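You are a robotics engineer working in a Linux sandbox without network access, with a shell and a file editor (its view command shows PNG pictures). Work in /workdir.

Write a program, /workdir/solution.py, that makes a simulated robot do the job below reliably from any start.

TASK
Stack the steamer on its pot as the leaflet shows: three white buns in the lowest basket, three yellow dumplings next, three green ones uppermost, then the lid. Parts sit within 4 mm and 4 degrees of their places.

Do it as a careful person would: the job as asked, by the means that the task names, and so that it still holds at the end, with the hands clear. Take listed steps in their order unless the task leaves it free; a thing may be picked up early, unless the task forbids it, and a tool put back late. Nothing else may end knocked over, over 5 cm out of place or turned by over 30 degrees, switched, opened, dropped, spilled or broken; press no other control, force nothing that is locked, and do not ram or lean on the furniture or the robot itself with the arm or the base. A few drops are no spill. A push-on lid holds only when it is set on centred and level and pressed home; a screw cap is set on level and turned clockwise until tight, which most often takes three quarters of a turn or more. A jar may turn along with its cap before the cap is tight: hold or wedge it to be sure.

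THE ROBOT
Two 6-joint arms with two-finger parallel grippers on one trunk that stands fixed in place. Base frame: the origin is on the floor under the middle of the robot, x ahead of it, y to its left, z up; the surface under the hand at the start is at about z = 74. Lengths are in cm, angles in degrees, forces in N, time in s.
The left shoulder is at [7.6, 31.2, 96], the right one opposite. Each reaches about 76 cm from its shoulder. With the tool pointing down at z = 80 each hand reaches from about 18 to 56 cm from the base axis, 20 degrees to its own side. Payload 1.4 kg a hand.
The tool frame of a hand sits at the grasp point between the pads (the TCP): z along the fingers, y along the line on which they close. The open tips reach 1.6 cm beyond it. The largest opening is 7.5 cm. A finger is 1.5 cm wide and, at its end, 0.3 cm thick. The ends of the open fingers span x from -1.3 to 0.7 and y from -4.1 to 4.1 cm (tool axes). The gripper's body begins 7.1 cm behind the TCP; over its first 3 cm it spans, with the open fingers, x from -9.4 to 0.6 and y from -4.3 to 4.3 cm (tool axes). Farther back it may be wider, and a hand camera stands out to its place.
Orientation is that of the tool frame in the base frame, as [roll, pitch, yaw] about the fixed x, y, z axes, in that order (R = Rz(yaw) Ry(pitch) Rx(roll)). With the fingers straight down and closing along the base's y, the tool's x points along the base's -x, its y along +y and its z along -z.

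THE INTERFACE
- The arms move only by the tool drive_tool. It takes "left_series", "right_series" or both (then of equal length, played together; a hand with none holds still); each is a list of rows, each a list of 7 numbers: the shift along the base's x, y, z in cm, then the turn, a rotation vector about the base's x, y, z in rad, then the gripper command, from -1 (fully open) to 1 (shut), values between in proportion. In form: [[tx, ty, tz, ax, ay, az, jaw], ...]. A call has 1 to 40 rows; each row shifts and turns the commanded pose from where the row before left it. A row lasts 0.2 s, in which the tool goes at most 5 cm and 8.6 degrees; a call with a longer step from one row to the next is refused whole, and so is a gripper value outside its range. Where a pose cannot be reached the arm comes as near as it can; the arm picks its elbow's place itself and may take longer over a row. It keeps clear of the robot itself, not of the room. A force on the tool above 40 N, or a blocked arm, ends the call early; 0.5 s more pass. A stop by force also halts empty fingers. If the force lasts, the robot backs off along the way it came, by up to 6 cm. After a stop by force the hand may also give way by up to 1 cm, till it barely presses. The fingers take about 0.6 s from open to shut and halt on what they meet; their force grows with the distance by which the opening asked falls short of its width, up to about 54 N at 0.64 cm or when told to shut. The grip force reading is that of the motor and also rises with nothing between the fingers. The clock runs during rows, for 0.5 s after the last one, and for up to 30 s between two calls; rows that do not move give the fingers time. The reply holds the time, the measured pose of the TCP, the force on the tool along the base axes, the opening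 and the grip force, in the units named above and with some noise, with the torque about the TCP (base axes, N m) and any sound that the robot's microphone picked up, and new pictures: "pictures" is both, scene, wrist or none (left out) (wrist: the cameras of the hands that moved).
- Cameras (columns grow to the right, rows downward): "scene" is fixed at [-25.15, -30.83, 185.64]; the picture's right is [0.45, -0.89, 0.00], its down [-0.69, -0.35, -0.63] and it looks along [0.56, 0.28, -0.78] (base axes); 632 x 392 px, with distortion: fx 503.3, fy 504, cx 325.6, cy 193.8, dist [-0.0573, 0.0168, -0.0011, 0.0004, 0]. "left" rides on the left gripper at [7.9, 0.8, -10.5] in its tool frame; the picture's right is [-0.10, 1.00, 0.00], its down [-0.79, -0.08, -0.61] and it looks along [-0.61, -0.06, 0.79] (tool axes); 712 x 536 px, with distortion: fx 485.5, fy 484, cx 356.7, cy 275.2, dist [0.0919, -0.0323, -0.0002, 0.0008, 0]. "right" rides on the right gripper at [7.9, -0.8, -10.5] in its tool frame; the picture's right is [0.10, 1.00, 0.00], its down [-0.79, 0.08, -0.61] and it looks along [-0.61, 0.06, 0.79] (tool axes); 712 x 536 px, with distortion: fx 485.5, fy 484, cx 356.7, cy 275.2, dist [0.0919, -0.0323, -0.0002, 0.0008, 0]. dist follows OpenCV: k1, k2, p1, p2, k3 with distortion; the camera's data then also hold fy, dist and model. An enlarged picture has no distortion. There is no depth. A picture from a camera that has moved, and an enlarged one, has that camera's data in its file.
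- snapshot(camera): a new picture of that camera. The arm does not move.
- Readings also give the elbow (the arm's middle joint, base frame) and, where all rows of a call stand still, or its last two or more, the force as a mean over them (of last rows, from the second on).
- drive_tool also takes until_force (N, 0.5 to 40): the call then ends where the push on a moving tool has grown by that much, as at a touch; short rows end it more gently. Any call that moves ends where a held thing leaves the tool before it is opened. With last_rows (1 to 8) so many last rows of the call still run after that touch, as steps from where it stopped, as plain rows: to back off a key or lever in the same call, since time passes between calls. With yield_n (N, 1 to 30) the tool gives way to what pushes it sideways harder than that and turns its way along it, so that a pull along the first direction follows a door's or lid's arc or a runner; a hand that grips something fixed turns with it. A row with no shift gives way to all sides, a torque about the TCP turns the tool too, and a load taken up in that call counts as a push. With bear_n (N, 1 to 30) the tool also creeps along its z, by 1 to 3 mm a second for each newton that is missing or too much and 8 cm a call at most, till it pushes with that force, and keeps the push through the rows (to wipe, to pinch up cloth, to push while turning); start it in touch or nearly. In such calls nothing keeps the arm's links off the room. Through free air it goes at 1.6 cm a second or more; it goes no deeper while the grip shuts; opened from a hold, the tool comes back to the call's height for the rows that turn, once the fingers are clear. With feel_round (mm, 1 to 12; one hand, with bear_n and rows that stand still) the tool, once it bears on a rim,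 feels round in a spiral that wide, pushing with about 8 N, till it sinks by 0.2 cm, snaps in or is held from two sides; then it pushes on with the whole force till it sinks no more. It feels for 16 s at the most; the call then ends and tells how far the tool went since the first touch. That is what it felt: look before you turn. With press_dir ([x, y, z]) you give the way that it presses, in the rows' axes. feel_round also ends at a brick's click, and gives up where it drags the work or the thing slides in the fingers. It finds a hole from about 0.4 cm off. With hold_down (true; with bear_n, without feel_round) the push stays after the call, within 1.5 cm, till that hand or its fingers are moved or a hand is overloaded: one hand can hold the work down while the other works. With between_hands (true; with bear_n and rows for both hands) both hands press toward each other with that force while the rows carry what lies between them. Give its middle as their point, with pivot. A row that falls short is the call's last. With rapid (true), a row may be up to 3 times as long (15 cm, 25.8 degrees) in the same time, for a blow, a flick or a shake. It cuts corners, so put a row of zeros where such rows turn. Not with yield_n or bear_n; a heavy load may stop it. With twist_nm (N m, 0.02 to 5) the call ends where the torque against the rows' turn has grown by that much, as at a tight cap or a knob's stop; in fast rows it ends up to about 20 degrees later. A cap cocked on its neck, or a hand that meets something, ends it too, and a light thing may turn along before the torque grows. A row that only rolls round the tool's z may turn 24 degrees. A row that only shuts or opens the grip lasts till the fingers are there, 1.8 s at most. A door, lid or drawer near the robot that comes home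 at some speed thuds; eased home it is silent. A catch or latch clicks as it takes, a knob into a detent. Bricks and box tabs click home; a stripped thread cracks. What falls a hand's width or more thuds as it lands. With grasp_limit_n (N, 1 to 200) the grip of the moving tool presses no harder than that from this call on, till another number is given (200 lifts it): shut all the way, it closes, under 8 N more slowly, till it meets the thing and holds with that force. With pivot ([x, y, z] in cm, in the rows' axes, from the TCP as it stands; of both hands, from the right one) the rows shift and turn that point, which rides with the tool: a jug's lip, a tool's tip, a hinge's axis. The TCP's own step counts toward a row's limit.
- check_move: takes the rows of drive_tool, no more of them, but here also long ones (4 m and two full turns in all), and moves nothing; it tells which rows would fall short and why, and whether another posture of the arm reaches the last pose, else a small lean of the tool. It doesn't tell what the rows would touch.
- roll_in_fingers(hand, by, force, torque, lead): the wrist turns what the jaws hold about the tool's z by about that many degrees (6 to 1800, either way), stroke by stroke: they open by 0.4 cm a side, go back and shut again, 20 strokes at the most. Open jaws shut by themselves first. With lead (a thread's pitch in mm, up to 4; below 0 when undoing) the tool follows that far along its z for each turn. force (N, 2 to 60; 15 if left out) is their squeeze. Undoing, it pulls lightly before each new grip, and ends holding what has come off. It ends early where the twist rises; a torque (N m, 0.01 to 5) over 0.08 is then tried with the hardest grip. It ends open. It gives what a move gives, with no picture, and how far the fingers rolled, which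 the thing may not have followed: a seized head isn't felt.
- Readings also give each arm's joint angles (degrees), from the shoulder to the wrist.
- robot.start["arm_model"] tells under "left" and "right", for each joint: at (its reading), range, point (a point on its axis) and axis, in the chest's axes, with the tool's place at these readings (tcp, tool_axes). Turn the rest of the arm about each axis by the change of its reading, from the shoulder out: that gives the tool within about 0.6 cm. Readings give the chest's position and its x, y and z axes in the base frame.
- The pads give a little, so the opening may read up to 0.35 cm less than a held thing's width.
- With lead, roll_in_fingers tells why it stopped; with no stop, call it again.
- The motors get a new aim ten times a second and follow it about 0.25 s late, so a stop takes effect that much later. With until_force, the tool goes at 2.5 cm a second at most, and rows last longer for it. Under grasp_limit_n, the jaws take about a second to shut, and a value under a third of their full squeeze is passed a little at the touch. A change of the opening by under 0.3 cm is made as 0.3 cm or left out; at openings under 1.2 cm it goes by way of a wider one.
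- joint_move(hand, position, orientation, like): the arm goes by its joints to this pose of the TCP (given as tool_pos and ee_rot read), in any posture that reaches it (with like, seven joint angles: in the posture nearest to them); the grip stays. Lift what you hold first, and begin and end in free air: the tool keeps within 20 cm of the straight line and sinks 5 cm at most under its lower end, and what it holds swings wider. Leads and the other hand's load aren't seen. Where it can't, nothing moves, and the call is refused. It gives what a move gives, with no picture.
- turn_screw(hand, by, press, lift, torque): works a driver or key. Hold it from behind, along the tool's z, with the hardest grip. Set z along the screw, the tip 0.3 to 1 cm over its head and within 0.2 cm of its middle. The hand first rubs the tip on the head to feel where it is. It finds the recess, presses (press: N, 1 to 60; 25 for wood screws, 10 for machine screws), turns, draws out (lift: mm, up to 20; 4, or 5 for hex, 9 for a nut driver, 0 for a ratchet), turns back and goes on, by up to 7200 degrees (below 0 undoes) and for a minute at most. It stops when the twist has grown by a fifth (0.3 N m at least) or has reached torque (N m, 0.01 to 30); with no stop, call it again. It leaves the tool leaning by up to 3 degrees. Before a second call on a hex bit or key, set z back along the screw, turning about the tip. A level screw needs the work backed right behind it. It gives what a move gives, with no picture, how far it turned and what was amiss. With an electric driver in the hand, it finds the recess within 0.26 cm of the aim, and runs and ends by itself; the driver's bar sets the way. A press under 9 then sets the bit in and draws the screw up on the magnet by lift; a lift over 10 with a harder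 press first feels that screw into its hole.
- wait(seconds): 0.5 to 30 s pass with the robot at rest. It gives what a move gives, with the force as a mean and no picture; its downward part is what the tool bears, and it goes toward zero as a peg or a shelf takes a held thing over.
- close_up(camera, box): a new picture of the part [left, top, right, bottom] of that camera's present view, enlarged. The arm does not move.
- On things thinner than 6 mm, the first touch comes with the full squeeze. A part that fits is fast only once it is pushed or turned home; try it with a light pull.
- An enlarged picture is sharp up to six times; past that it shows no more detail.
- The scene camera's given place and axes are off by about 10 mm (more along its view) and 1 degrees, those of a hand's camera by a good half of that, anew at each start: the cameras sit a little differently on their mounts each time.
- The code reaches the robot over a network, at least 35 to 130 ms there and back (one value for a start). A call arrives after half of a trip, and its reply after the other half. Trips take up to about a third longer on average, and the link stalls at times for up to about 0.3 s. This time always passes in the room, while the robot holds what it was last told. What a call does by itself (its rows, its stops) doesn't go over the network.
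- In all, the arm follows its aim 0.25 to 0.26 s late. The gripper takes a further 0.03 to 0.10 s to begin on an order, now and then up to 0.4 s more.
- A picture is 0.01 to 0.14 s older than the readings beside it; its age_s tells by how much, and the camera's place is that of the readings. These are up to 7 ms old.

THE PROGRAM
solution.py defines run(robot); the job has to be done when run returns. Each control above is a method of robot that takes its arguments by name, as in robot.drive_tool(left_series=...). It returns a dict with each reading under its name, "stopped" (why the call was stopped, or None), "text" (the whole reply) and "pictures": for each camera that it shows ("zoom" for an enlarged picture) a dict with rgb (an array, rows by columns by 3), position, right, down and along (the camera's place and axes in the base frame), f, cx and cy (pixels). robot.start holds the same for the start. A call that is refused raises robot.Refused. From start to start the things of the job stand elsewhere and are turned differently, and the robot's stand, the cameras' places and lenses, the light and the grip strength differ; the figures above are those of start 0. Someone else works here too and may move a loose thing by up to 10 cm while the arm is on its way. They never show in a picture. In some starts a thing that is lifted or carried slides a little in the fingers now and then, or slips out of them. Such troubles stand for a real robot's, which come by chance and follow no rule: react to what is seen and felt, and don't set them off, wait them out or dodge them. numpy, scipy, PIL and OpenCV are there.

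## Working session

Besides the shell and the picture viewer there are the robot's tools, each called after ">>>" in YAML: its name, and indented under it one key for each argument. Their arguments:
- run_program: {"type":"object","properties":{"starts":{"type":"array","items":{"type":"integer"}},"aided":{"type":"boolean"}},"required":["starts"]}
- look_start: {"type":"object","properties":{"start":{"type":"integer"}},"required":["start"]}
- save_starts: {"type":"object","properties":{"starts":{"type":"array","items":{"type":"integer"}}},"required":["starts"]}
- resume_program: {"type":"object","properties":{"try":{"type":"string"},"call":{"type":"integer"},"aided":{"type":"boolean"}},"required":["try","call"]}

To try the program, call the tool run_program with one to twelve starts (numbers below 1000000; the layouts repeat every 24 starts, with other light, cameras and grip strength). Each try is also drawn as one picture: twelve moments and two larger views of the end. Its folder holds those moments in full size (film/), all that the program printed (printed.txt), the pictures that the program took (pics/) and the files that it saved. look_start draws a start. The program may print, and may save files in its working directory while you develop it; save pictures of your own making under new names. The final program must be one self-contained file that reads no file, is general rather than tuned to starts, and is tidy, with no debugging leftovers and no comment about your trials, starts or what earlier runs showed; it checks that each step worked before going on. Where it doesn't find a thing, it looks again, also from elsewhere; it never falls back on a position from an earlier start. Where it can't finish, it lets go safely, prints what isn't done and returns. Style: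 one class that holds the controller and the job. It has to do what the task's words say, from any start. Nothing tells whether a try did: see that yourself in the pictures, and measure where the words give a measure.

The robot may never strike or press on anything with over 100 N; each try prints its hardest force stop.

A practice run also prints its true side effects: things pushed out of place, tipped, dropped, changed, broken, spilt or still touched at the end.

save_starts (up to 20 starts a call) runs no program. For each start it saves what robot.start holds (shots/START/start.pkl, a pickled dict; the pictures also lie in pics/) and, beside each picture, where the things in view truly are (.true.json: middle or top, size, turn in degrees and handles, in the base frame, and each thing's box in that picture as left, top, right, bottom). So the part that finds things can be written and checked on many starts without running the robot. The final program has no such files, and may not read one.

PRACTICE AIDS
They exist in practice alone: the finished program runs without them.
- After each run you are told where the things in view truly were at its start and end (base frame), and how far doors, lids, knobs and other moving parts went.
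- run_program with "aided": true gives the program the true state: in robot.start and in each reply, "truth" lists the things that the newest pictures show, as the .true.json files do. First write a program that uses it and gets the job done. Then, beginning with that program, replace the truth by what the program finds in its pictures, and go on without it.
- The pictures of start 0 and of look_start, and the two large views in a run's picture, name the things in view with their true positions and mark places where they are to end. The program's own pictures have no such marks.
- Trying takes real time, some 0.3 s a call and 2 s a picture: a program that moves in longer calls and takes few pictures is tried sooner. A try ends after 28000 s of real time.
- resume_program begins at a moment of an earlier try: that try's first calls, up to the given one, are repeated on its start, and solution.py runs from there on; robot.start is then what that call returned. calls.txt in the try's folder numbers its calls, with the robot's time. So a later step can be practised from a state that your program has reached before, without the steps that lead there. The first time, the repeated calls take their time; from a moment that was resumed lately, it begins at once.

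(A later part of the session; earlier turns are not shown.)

>>> run_program:
  starts: [1,2,3,4,5,7,9,14,20,21,22,23]
  aided: true

```text
start 1: the program ran to its end; ended at 1163 s after 628 calls; force stops 0; side effects: none; picture: runs/029_start1/film.png
truly, at the start (base frame, cm): steamer pot middle [63.3, 3.9, 77.0], turned -135.0 degrees; steamer basket middle [73.8, 38.1, 76.9], turned -141.0 degrees; pork bun middle [61.4, 23.5, 76.9], turned -98.0 degrees; pork bun middle [42.0, 14.3, 76.9], turned 102.0 degrees; pork bun middle [55.3, 18.0, 76.9], turned -18.0 degrees; steamer basket middle [80.6, 16.4, 76.9], turned -136.0 degrees; shumai dumpling middle [36.0, 8.7, 76.8], turned -178.0 degrees; shumai dumpling middle [60.2, 30.9, 76.8], turned -138.0 degrees; shumai dumpling middle [49.3, 12.5, 76.8], turned 62.0 degrees; steamer basket middle [49.0, -12.2, 76.9], turned -95.0 degrees; cabbage dumpling middle [54.2, 25.3, 76.8], turned -58.0 degrees; cabbage dumpling middle [43.2, 6.9, 76.8], turned 142.0 degrees; cabbage dumpling middle [48.1, 19.8, 76.8], turned 22.0 degrees; steamer lid middle [30.2, -7.6, 76.9], turned -135.0 degrees; dumpling board middle [50.2, 17.5, 74.6], turned -138.0 degrees; knurled nut middle [15.7, -44.0, 74.7], turned -135.0 degrees
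truly, at the end (base frame, cm): steamer pot middle [63.3, 3.9, 77.0], turned -135.0 degrees; steamer basket middle [63.4, 3.9, 82.1], turned -136.0 degrees; steamer basket middle [63.3, 3.9, 92.1], turned -135.0 degrees; steamer basket middle [63.4, 3.9, 87.1], turned -136.0 degrees; steamer lid middle [63.4, 3.9, 97.1], turned 179.0 degrees; knurled nut middle [15.7, -44.0, 74.7], turned -135.0 degrees; knurled nut middle [20.5, -48.8, 74.7], turned -135.0 degrees; bearing block middle [16.3, -53.0, 75.6], turned -135.0 degrees; bridge bar middle [9.0, -54.0, 74.6], turned -135.0 degrees; side frame middle [5.1, -57.8, 78.4], turned -135.0 degrees; dumpling board middle [50.4, 17.3, 74.6], turned -137.0 degrees
calls 628 clock 1163.3 cpu 123

start 2: the program ran to its end; ended at 1023 s after 549 calls; force stops 0; side effects: st jade1 broken; picture: runs/029_start2/film.png
truly, at the start (base frame, cm): steamer pot middle [63.3, 3.9, 77.0], turned -135.0 degrees; steamer basket middle [74.3, 38.6, 76.9], turned -136.0 degrees; pork bun middle [61.6, 23.4, 76.9], turned -96.0 degrees; pork bun middle [42.5, 13.8, 76.9], turned 104.0 degrees; pork bun middle [55.7, 17.8, 76.9], turned -16.0 degrees; steamer basket middle [80.1, 15.5, 76.9], turned -135.0 degrees; shumai dumpling middle [36.6, 8.2, 76.8], turned -176.0 degrees; shumai dumpling middle [60.3, 30.8, 76.8], turned -136.0 degrees; shumai dumpling middle [49.8, 12.1, 76.8], turned 64.0 degrees; steamer basket middle [47.8, -14.8, 76.9], turned -96.0 degrees; cabbage dumpling middle [54.4, 25.1, 76.8], turned -56.0 degrees; cabbage dumpling middle [43.8, 6.5, 76.8], turned 144.0 degrees; cabbage dumpling middle [48.5, 19.5, 76.8], turned 24.0 degrees; steamer lid middle [29.3, -7.3, 76.9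], turned -129.0 degrees; dumpling board middle [50.6, 17.2, 74.6], turned -136.0 degrees
truly, at the end (base frame, cm): steamer pot middle [63.3, 3.9, 77.0], turned -135.0 degrees; steamer basket middle [63.2, 3.9, 82.1], turned -135.0 degrees; steamer basket middle [63.4, 3.9, 87.1], turned -135.0 degrees; steamer basket middle [63.4, 4.0, 92.1], turned -136.0 degrees; steamer lid middle [63.4, 3.9, 97.1], turned -13.0 degrees; dumpling board middle [50.6, 17.2, 74.6], turned -136.0 degrees
calls 549 clock 1022.9 cpu 117

start 3: the program ran to its end; ended at 1073 s after 566 calls; force stops 0; side effects: none; picture: runs/029_start3/film.png
truly, at the start (base frame, cm): steamer pot middle [63.3, 3.9, 77.0], turned -135.0 degrees; steamer basket middle [75.1, 40.1, 76.9], turned -137.0 degrees; pork bun middle [61.9, 22.7, 76.9], turned -95.0 degrees; pork bun middle [43.0, 12.6, 76.9], turned 105.0 degrees; pork bun middle [56.1, 16.9, 76.9], turned -15.0 degrees; steamer basket middle [79.0, 20.0, 76.9], turned -138.0 degrees; shumai dumpling middle [37.2, 6.8, 76.8], turned -175.0 degrees; shumai dumpling middle [60.4, 30.0, 76.8], turned -135.0 degrees; shumai dumpling middle [50.3, 11.1, 76.8], turned 65.0 degrees; steamer basket middle [46.4, -16.3, 76.9], turned -82.0 degrees; cabbage dumpling middle [54.6, 24.2, 76.8], turned -55.0 degrees; cabbage dumpling middle [44.5, 5.3, 76.8], turned 145.0 degrees; cabbage dumpling middle [48.8, 18.4, 76.8], turned 25.0 degrees; steamer lid middle [26.2, -9.6, 76.9], turned -131.0 degrees; dumpling board middle [51.0, 16.2, 74.6], turned -135.0 degrees; knurled nut middle [15.7, -44.0, 74.7], turned -135.0 degrees
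truly, at the end (base frame, cm): steamer pot middle [63.3, 3.9, 77.0], turned -135.0 degrees; steamer basket middle [63.3, 4.0, 82.1], turned -136.0 degrees; steamer basket middle [63.2, 3.9, 87.1], turned -136.0 degrees; steamer basket middle [63.3, 3.9, 92.1], turned -135.0 degrees; steamer lid middle [63.1, 3.9, 97.1], turned 171.0 degrees; knurled nut middle [15.7, -44.0, 74.7], turned -135.0 degrees; knurled nut middle [20.5, -48.8, 74.7], turned -135.0 degrees; bearing block middle [16.3, -53.0, 75.6], turned -135.0 degrees; dough ramp middle [17.7, -62.2, 76.9], turned -135.0 degrees; side frame middle [5.1, -57.8, 78.4], turned -135.0 degrees; dumpling board middle [51.0, 16.2, 74.6], turned -135.0 degrees
calls 566 clock 1072.5 cpu 112

start 4: the program ran to its end; ended at 1033 s after 576 calls; force stops 0; side effects: none; picture: runs/029_start4/film.png
truly, at the start (base frame, cm): steamer pot middle [63.3, 3.9, 77.0], turned -135.0 degrees; steamer basket middle [74.6, 38.5, 76.9], turned -140.0 degrees; pork bun middle [59.3, 22.8, 76.9], turned -94.0 degrees; pork bun middle [40.6, 12.2, 76.9], turned 106.0 degrees; pork bun middle [53.6, 16.8, 76.9], turned -14.0 degrees; steamer basket middle [80.6, 17.4, 76.9], turned -122.0 degrees; shumai dumpling middle [35.0, 6.3, 76.8], turned -174.0 degrees; shumai dumpling middle [57.6, 30.0, 76.8], turned -134.0 degrees; shumai dumpling middle [48.0, 10.9, 76.8], turned 66.0 degrees; steamer basket middle [49.0, -12.2, 76.9], turned -95.0 degrees; cabbage dumpling middle [52.0, 24.1, 76.8], turned -54.0 degrees; cabbage dumpling middle [42.3, 4.9, 76.8], turned 146.0 degrees; cabbage dumpling middle [46.3, 18.1, 76.8], turned 26.0 degrees; steamer lid middle [30.2, -7.6, 76.9], turned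 -135.0 degrees; dumpling board middle [48.5, 16.0, 74.6], turned -134.0 degrees
truly, at the end (base frame, cm): steamer pot middle [63.3, 3.9, 77.0], turned -135.0 degrees; steamer basket middle [63.3, 4.0, 82.1], turned -136.0 degrees; steamer basket middle [63.2, 4.0, 87.1], turned -135.0 degrees; steamer basket middle [63.2, 3.9, 92.1], turned -135.0 degrees; steamer lid middle [63.2, 3.9, 97.1], turned 137.0 degrees; dumpling board middle [48.6, 16.0, 74.6], turned -134.0 degrees
calls 576 clock 1033.5 cpu 113

start 5: the program ran to its end; ended at 1299 s after 719 calls; force stops 0; side effects: st jade2 broken; picture: runs/029_start5/film.png
truly, at the start (base frame, cm): steamer pot middle [63.3, 3.9, 77.0], turned -135.0 degrees; steamer basket middle [74.8, 38.0, 76.9], turned -137.0 degrees; pork bun middle [60.9, 22.3, 76.9], turned -95.0 degrees; pork bun middle [42.0, 12.3, 76.9], turned 105.0 degrees; pork bun middle [55.1, 16.5, 76.9], turned -15.0 degrees; steamer basket middle [81.3, 19.4, 76.9], turned -113.0 degrees; shumai dumpling middle [36.1, 6.5, 76.8], turned -175.0 degrees; shumai dumpling middle [59.5, 29.6, 76.8], turned -135.0 degrees; shumai dumpling middle [49.2, 10.7, 76.8], turned 65.0 degrees; steamer basket middle [47.8, -13.6, 76.9], turned -71.0 degrees; cabbage dumpling middle [53.6, 23.8, 76.8], turned -55.0 degrees; cabbage dumpling middle [43.4, 5.0, 76.8], turned 145.0 degrees; cabbage dumpling middle [47.8, 18.0, 76.8], turned 25.0 degrees; steamer lid middle [26.3, -9.2, 76.9], turned -135.0 degrees; dumpling board middle [50.0, 15.8, 74.6], turned -135.0 degrees
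truly, at the end (base frame, cm): steamer pot middle [63.8, 3.9, 77.0], turned -132.0 degrees; steamer basket middle [63.7, 3.9, 82.1], turned -136.0 degrees; steamer basket middle [63.8, 3.7, 87.1], turned -136.0 degrees; steamer basket middle [63.7, 3.8, 92.1], turned -136.0 degrees; steamer lid middle [63.6, 3.8, 97.1], turned 168.0 degrees; dumpling board middle [49.6, 16.3, 74.6], turned -137.0 degrees
calls 719 clock 1299.1 cpu 124

start 7: the program ran to its end; ended at 1586 s after 875 calls; force stops 0; side effects: st jade0 broken; picture: runs/029_start7/film.png
truly, at the start (base frame, cm): steamer pot middle [63.3, 3.9, 77.0], turned -135.0 degrees; steamer basket middle [74.2, 38.3, 76.9], turned -129.0 degrees; pork bun middle [61.9, 22.7, 76.9], turned -95.0 degrees; pork bun middle [43.0, 12.6, 76.9], turned 105.0 degrees; pork bun middle [56.1, 16.9, 76.9], turned -15.0 degrees; steamer basket middle [79.4, 18.2, 76.9], turned -115.0 degrees; shumai dumpling middle [37.2, 6.8, 76.8], turned -175.0 degrees; shumai dumpling middle [60.4, 30.0, 76.8], turned -135.0 degrees; shumai dumpling middle [50.3, 11.1, 76.8], turned 65.0 degrees; steamer basket middle [48.6, -15.0, 76.9], turned -88.0 degrees; cabbage dumpling middle [54.6, 24.2, 76.8], turned -55.0 degrees; cabbage dumpling middle [44.5, 5.3, 76.8], turned 145.0 degrees; cabbage dumpling middle [48.8, 18.4, 76.8], turned 25.0 degrees; steamer lid middle [29.5, -6.3, 76.9], turned -143.0 degrees; dumpling board middle [51.0, 16.2, 74.6], turned -135.0 degrees
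truly, at the end (base frame, cm): steamer pot middle [63.3, 3.9, 77.0], turned -135.0 degrees; steamer basket middle [63.2, 3.9, 82.1], turned -135.0 degrees; steamer basket middle [63.3, 3.9, 87.1], turned -135.0 degrees; shumai dumpling middle [65.8, 1.4, 87.0], turned 175.0 degrees; shumai dumpling middle [64.2, 7.5, 87.0], turned 132.0 degrees; steamer basket middle [63.2, 4.0, 92.1], turned -135.0 degrees; cabbage dumpling middle [55.7, 17.0, 76.8], turned -153.0 degrees; cabbage dumpling middle [44.5, 5.3, 76.8], turned 145.0 degrees; cabbage dumpling middle [50.4, 11.0, 76.8], turned -15.0 degrees; steamer lid middle [29.5, -6.3, 76.9], turned -143.0 degrees; dumpling board middle [51.0, 16.2, 74.6], turned -135.0 degrees
calls 875 clock 1585.9 cpu 155

start 9: the program ran to its end; ended at 1283 s after 712 calls; force stops 0; side effects: none; picture: runs/029_start9/film.png
truly, at the start (base frame, cm): steamer pot middle [63.3, 3.9, 77.0], turned -135.0 degrees; steamer basket middle [73.0, 36.3, 76.9], turned -139.0 degrees; pork bun middle [60.7, 22.9, 76.9], turned -96.0 degrees; pork bun middle [41.7, 13.0, 76.9], turned 104.0 degrees; pork bun middle [54.8, 17.2, 76.9], turned -16.0 degrees; steamer basket middle [79.4, 18.2, 76.9], turned -115.0 degrees; shumai dumpling middle [35.8, 7.3, 76.8], turned -176.0 degrees; shumai dumpling middle [59.3, 30.2, 76.8], turned -136.0 degrees; shumai dumpling middle [49.0, 11.5, 76.8], turned 64.0 degrees; steamer basket middle [47.3, -15.7, 76.9], turned -97.0 degrees; cabbage dumpling middle [53.4, 24.5, 76.8], turned -56.0 degrees; cabbage dumpling middle [43.1, 5.7, 76.8], turned 144.0 degrees; cabbage dumpling middle [47.5, 18.8, 76.8], turned 24.0 degrees; steamer lid middle [27.7, -9.3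, 76.9], turned -133.0 degrees; dumpling board middle [49.7, 16.5, 74.6], turned -136.0 degrees
truly, at the end (base frame, cm): steamer pot middle [63.3, 3.9, 77.0], turned -135.0 degrees; steamer basket middle [63.2, 4.0, 82.1], turned -135.0 degrees; steamer basket middle [63.2, 4.0, 87.1], turned -135.0 degrees; steamer basket middle [63.3, 3.9, 92.1], turned -137.0 degrees; steamer lid middle [63.2, 3.9, 97.1], turned 175.0 degrees; knurled nut middle [15.7, -44.0, 74.7], turned -135.0 degrees; knurled nut middle [20.5, -48.8, 74.7], turned -135.0 degrees; bearing block middle [16.3, -53.0, 75.6], turned -135.0 degrees; dough ramp middle [17.7, -62.2, 76.9], turned -135.0 degrees; side frame middle [5.1, -57.8, 78.4], turned -135.0 degrees; dumpling board middle [49.7, 16.5, 74.6], turned -136.0 degrees
calls 712 clock 1283.0 cpu 126

start 14: the program ran to its end; ended at 1220 s after 659 calls; force stops 0; side effects: st jade1 broken; picture: runs/029_start14/film.png
truly, at the start (base frame, cm): steamer pot middle [63.3, 3.9, 77.0], turned -135.0 degrees; steamer basket middle [72.8, 37.9, 76.9], turned -132.0 degrees; pork bun middle [60.3, 24.0, 76.9], turned -92.0 degrees; pork bun middle [42.0, 12.9, 76.9], turned 108.0 degrees; pork bun middle [54.8, 17.9, 76.9], turned -12.0 degrees; steamer basket middle [79.1, 17.2, 76.9], turned -127.0 degrees; shumai dumpling middle [36.5, 6.8, 76.8], turned -172.0 degrees; shumai dumpling middle [58.5, 31.2, 76.8], turned -132.0 degrees; shumai dumpling middle [49.4, 11.8, 76.8], turned 68.0 degrees; steamer basket middle [47.7, -14.4, 76.9], turned -88.0 degrees; cabbage dumpling middle [53.0, 25.1, 76.8], turned -52.0 degrees; cabbage dumpling middle [43.9, 5.7, 76.8], turned 148.0 degrees;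 cabbage dumpling middle [47.5, 19.0, 76.8], turned 28.0 degrees; steamer lid middle [30.4, -6.7, 76.9], turned -139.0 degrees; dumpling board middle [49.8, 17.0, 74.6], turned -132.0 degrees
truly, at the end (base frame, cm): steamer pot middle [63.3, 3.9, 77.0], turned -135.0 degrees; steamer basket middle [63.1, 4.1, 82.1], turned -136.0 degrees; steamer basket middle [63.2, 4.0, 87.1], turned -135.0 degrees; steamer basket middle [63.0, 4.1, 92.1], turned -134.0 degrees; steamer lid middle [63.1, 4.0, 97.1], turned -172.0 degrees; knurled nut middle [15.7, -44.0, 74.7], turned -135.0 degrees; bearing block middle [16.3, -53.0, 75.6], turned -135.0 degrees; bridge bar middle [9.0, -54.0, 74.6], turned -135.0 degrees; side frame middle [5.1, -57.8, 78.4], turned -135.0 degrees; dumpling board middle [49.8, 16.9, 74.6], turned -132.0 degrees
calls 659 clock 1220.3 cpu 120

start 20: the program ran to its end; ended at 1008 s after 543 calls; force stops 0; side effects: none; picture: runs/029_start20/film.png
truly, at the start (base frame, cm): steamer pot middle [63.3, 3.9, 77.0], turned -135.0 degrees; steamer basket middle [75.8, 40.8, 76.9], turned -139.0 degrees; pork bun middle [60.3, 22.5, 76.9], turned -96.0 degrees; pork bun middle [41.3, 12.7, 76.9], turned 104.0 degrees; pork bun middle [54.5, 16.8, 76.9], turned -16.0 degrees; steamer basket middle [80.7, 15.4, 76.9], turned -138.0 degrees; shumai dumpling middle [35.4, 7.0, 76.8], turned -176.0 degrees; shumai dumpling middle [59.0, 29.8, 76.8], turned -136.0 degrees; shumai dumpling middle [48.6, 11.1, 76.8], turned 64.0 degrees; steamer basket middle [47.8, -14.7, 76.9], turned -107.0 degrees; cabbage dumpling middle [53.1, 24.1, 76.8], turned -56.0 degrees; cabbage dumpling middle [42.7, 5.4, 76.8],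 turned 144.0 degrees; cabbage dumpling middle [47.2, 18.4, 76.8], turned 24.0 degrees; steamer lid middle [30.0, -6.6, 76.9], turned -135.0 degrees; dumpling board middle [49.4, 16.2, 74.6], turned -136.0 degrees; knurled nut middle [15.7, -44.0, 74.7], turned -135.0 degrees
truly, at the end (base frame, cm): steamer pot middle [63.3, 3.9, 77.0], turned -135.0 degrees; steamer basket middle [63.4, 3.9, 82.1], turned -137.0 degrees; steamer basket middle [63.2, 4.0, 92.1], turned -135.0 degrees; steamer basket middle [63.3, 4.0, 87.1], turned -135.0 degrees; steamer lid middle [63.2, 3.9, 97.1], turned -33.0 degrees; knurled nut middle [15.7, -44.0, 74.7], turned -135.0 degrees; bearing block middle [16.3, -53.0, 75.6], turned -135.0 degrees; bridge bar middle [9.0, -54.0, 74.6], turned -135.0 degrees; side frame middle [5.1, -57.8, 78.4], turned -135.0 degrees; dumpling board middle [49.4, 16.2, 74.6], turned -136.0 degrees
calls 543 clock 1007.7 cpu 116

start 21: the program ran to its end; ended at 1199 s after 642 calls; force stops 0; side effects: none; picture: runs/029_start21/film.png
truly, at the start (base frame, cm): steamer pot middle [63.3, 3.9, 77.0], turned -135.0 degrees; steamer basket middle [72.7, 38.1, 76.9], turned -136.0 degrees; pork bun middle [61.9, 23.1, 76.9], turned -95.0 degrees; pork bun middle [43.0, 13.1, 76.9], turned 105.0 degrees; pork bun middle [56.1, 17.3, 76.9], turned -15.0 degrees; steamer basket middle [79.5, 20.3, 76.9], turned -137.0 degrees; shumai dumpling middle [37.2, 7.3, 76.8], turned -175.0 degrees; shumai dumpling middle [60.5, 30.4, 76.8], turned -135.0 degrees; shumai dumpling middle [50.3, 11.6, 76.8], turned 65.0 degrees; steamer basket middle [49.0, -12.2, 76.9], turned -95.0 degrees; cabbage dumpling middle [54.6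, 24.6, 76.8], turned -55.0 degrees; cabbage dumpling middle [44.5, 5.8, 76.8], turned 145.0 degrees; cabbage dumpling middle [48.8, 18.9, 76.8], turned 25.0 degrees; steamer lid middle [27.9, -7.6, 76.9], turned -142.0 degrees; knurled nut middle [15.7, -44.0, 74.7], turned -135.0 degrees; dumpling board middle [51.0, 16.7, 74.6], turned -135.0 degrees
truly, at the end (base frame, cm): steamer pot middle [63.3, 3.9, 77.0], turned -135.0 degrees; steamer basket middle [63.3, 4.0, 82.1], turned -135.0 degrees; steamer basket middle [63.3, 4.0, 87.1], turned -134.0 degrees; steamer basket middle [63.2, 4.0, 92.1], turned -135.0 degrees; steamer lid middle [63.2, 3.9, 97.1], turned 135.0 degrees; knurled nut middle [15.7, -44.0, 74.7], turned -135.0 degrees; knurled nut middle [20.5, -48.8, 74.7], turned -135.0 degrees; bearing block middle [16.3, -53.0, 75.6], turned -135.0 degrees; dough ramp middle [17.7, -62.2, 76.9], turned -135.0 degrees; side frame middle [5.1, -57.8, 78.4], turned -135.0 degrees; dumpling board middle [51.1, 16.6, 74.6], turned -135.0 degrees
calls 642 clock 1198.9 cpu 114

start 22: the program ran to its end; ended at 1136 s after 640 calls; force stops 0; side effects: st jade2 broken; picture: runs/029_start22/film.png
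truly, at the start (base frame, cm): steamer pot middle [63.3, 3.9, 77.0], turned -135.0 degrees; steamer basket middle [74.3, 39.0, 76.9], turned -129.0 degrees; pork bun middle [60.2, 22.0, 76.9], turned -95.0 degrees; pork bun middle [41.3, 11.8, 76.9], turned 105.0 degrees; pork bun middle [54.4, 16.2, 76.9], turned -15.0 degrees; steamer basket middle [78.5, 19.1, 76.9], turned -135.0 degrees; shumai dumpling middle [35.5, 6.0, 76.8], turned -175.0 degrees; shumai dumpling middle [58.7, 29.3, 76.8], turned -135.0 degrees; shumai dumpling middle [48.6, 10.4, 76.8], turned 65.0 degrees; steamer basket middle [48.8, -15.3, 76.9], turned -82.0 degrees; cabbage dumpling middle [52.9, 23.5, 76.8], turned -55.0 degrees; cabbage dumpling middle [42.8, 4.6, 76.8], turned 145.0 degrees; cabbage dumpling middle [47.1, 17.7, 76.8], turned 25.0 degrees; steamer lid middle [28.5, -6.3, 76.9], turned -138.0 degrees; dumpling board middle [49.3, 15.5, 74.6], turned -135.0 degrees
truly, at the end (base frame, cm): steamer pot middle [63.3, 3.9, 77.0], turned -135.0 degrees; steamer basket middle [63.3, 3.9, 82.1], turned -135.0 degrees; steamer basket middle [63.4, 4.0, 87.1], turned -136.0 degrees; steamer basket middle [63.4, 4.0, 92.1], turned -134.0 degrees; steamer lid middle [63.4, 3.9, 97.1], turned 170.0 degrees; knurled nut middle [15.7, -44.0, 74.7], turned -135.0 degrees; knurled nut middle [20.5, -48.8, 74.7], turned -135.0 degrees; bearing block middle [16.3, -53.0, 75.6], turned -135.0 degrees; dough ramp middle [17.7, -62.2, 76.9], turned -135.0 degrees; side frame middle [5.1, -57.8, 78.4], turned -135.0 degrees; dumpling board middle [49.4, 15.4, 74.6], turned -135.0 degrees
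calls 640 clock 1136.2 cpu 117

start 23: the program ran to its end; ended at 1063 s after 589 calls; force stops 0; side effects: none; picture: runs/029_start23/film.png
truly, at the start (base frame, cm): steamer pot middle [63.3, 3.9, 77.0], turned -135.0 degrees; steamer basket middle [75.6, 41.6, 76.9], turned -135.0 degrees; pork bun middle [61.2, 23.4, 76.9], turned -96.0 degrees; pork bun middle [42.1, 13.7, 76.9], turned 104.0 degrees; pork bun middle [55.3, 17.7, 76.9], turned -16.0 degrees; steamer basket middle [79.4, 18.2, 76.9], turned -115.0 degrees; shumai dumpling middle [36.2, 8.0, 76.8], turned -176.0 degrees; shumai dumpling middle [59.9, 30.7, 76.8], turned -136.0 degrees; shumai dumpling middle [49.4, 12.1, 76.8], turned 64.0 degrees; steamer basket middle [49.0, -12.2, 76.9], turned -95.0 degrees; cabbage dumpling middle [53.9, 25.1, 76.8], turned -56.0 degrees; cabbage dumpling middle [43.5, 6.4, 76.8], turned 144.0 degrees; cabbage dumpling middle [48.0, 19.4, 76.8], turned 24.0 degrees; steamer lid middle [26.8, -8.9, 76.9], turned -139.0 degrees; dumpling board middle [50.2, 17.1, 74.6], turned -136.0 degrees
truly, at the end (base frame, cm): steamer pot middle [63.3, 3.9, 77.0], turned -135.0 degrees; steamer basket middle [63.4, 3.9, 82.1], turned -136.0 degrees; steamer basket middle [63.3, 3.9, 87.1], turned -135.0 degrees; steamer basket middle [63.4, 3.9, 92.1], turned -136.0 degrees; steamer lid middle [63.5, 4.0, 97.1], turned 162.0 degrees; dumpling board middle [50.7, 16.9, 74.6], turned -135.0 degrees
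calls 589 clock 1062.8 cpu 105
```

```bash
cd /workdir; ls; ls runs 2>/dev/null | tail -20; wc -l src/*.py; cp -r src src_v4
```

```text
dev
mk.sh
pics
runs
shots
solution.py
src
src_v1
src_v2
src_v3
start0
028_start16
028_start19
028_start2
028_start3
028_start5
028_start6
028_start7
028_start8
029_start1
029_start14
029_start2
029_start20
029_start21
029_start22
029_start23
029_start3
029_start4
029_start5
029_start7
029_start9
   436 src/a_head.py
   361 src/b_est.py
   135 src/c_find.py
   239 src/d_plan.py
   170 src/e_move.py
   424 src/f_job.py
   114 src/z_dev.py
  1879 total
```

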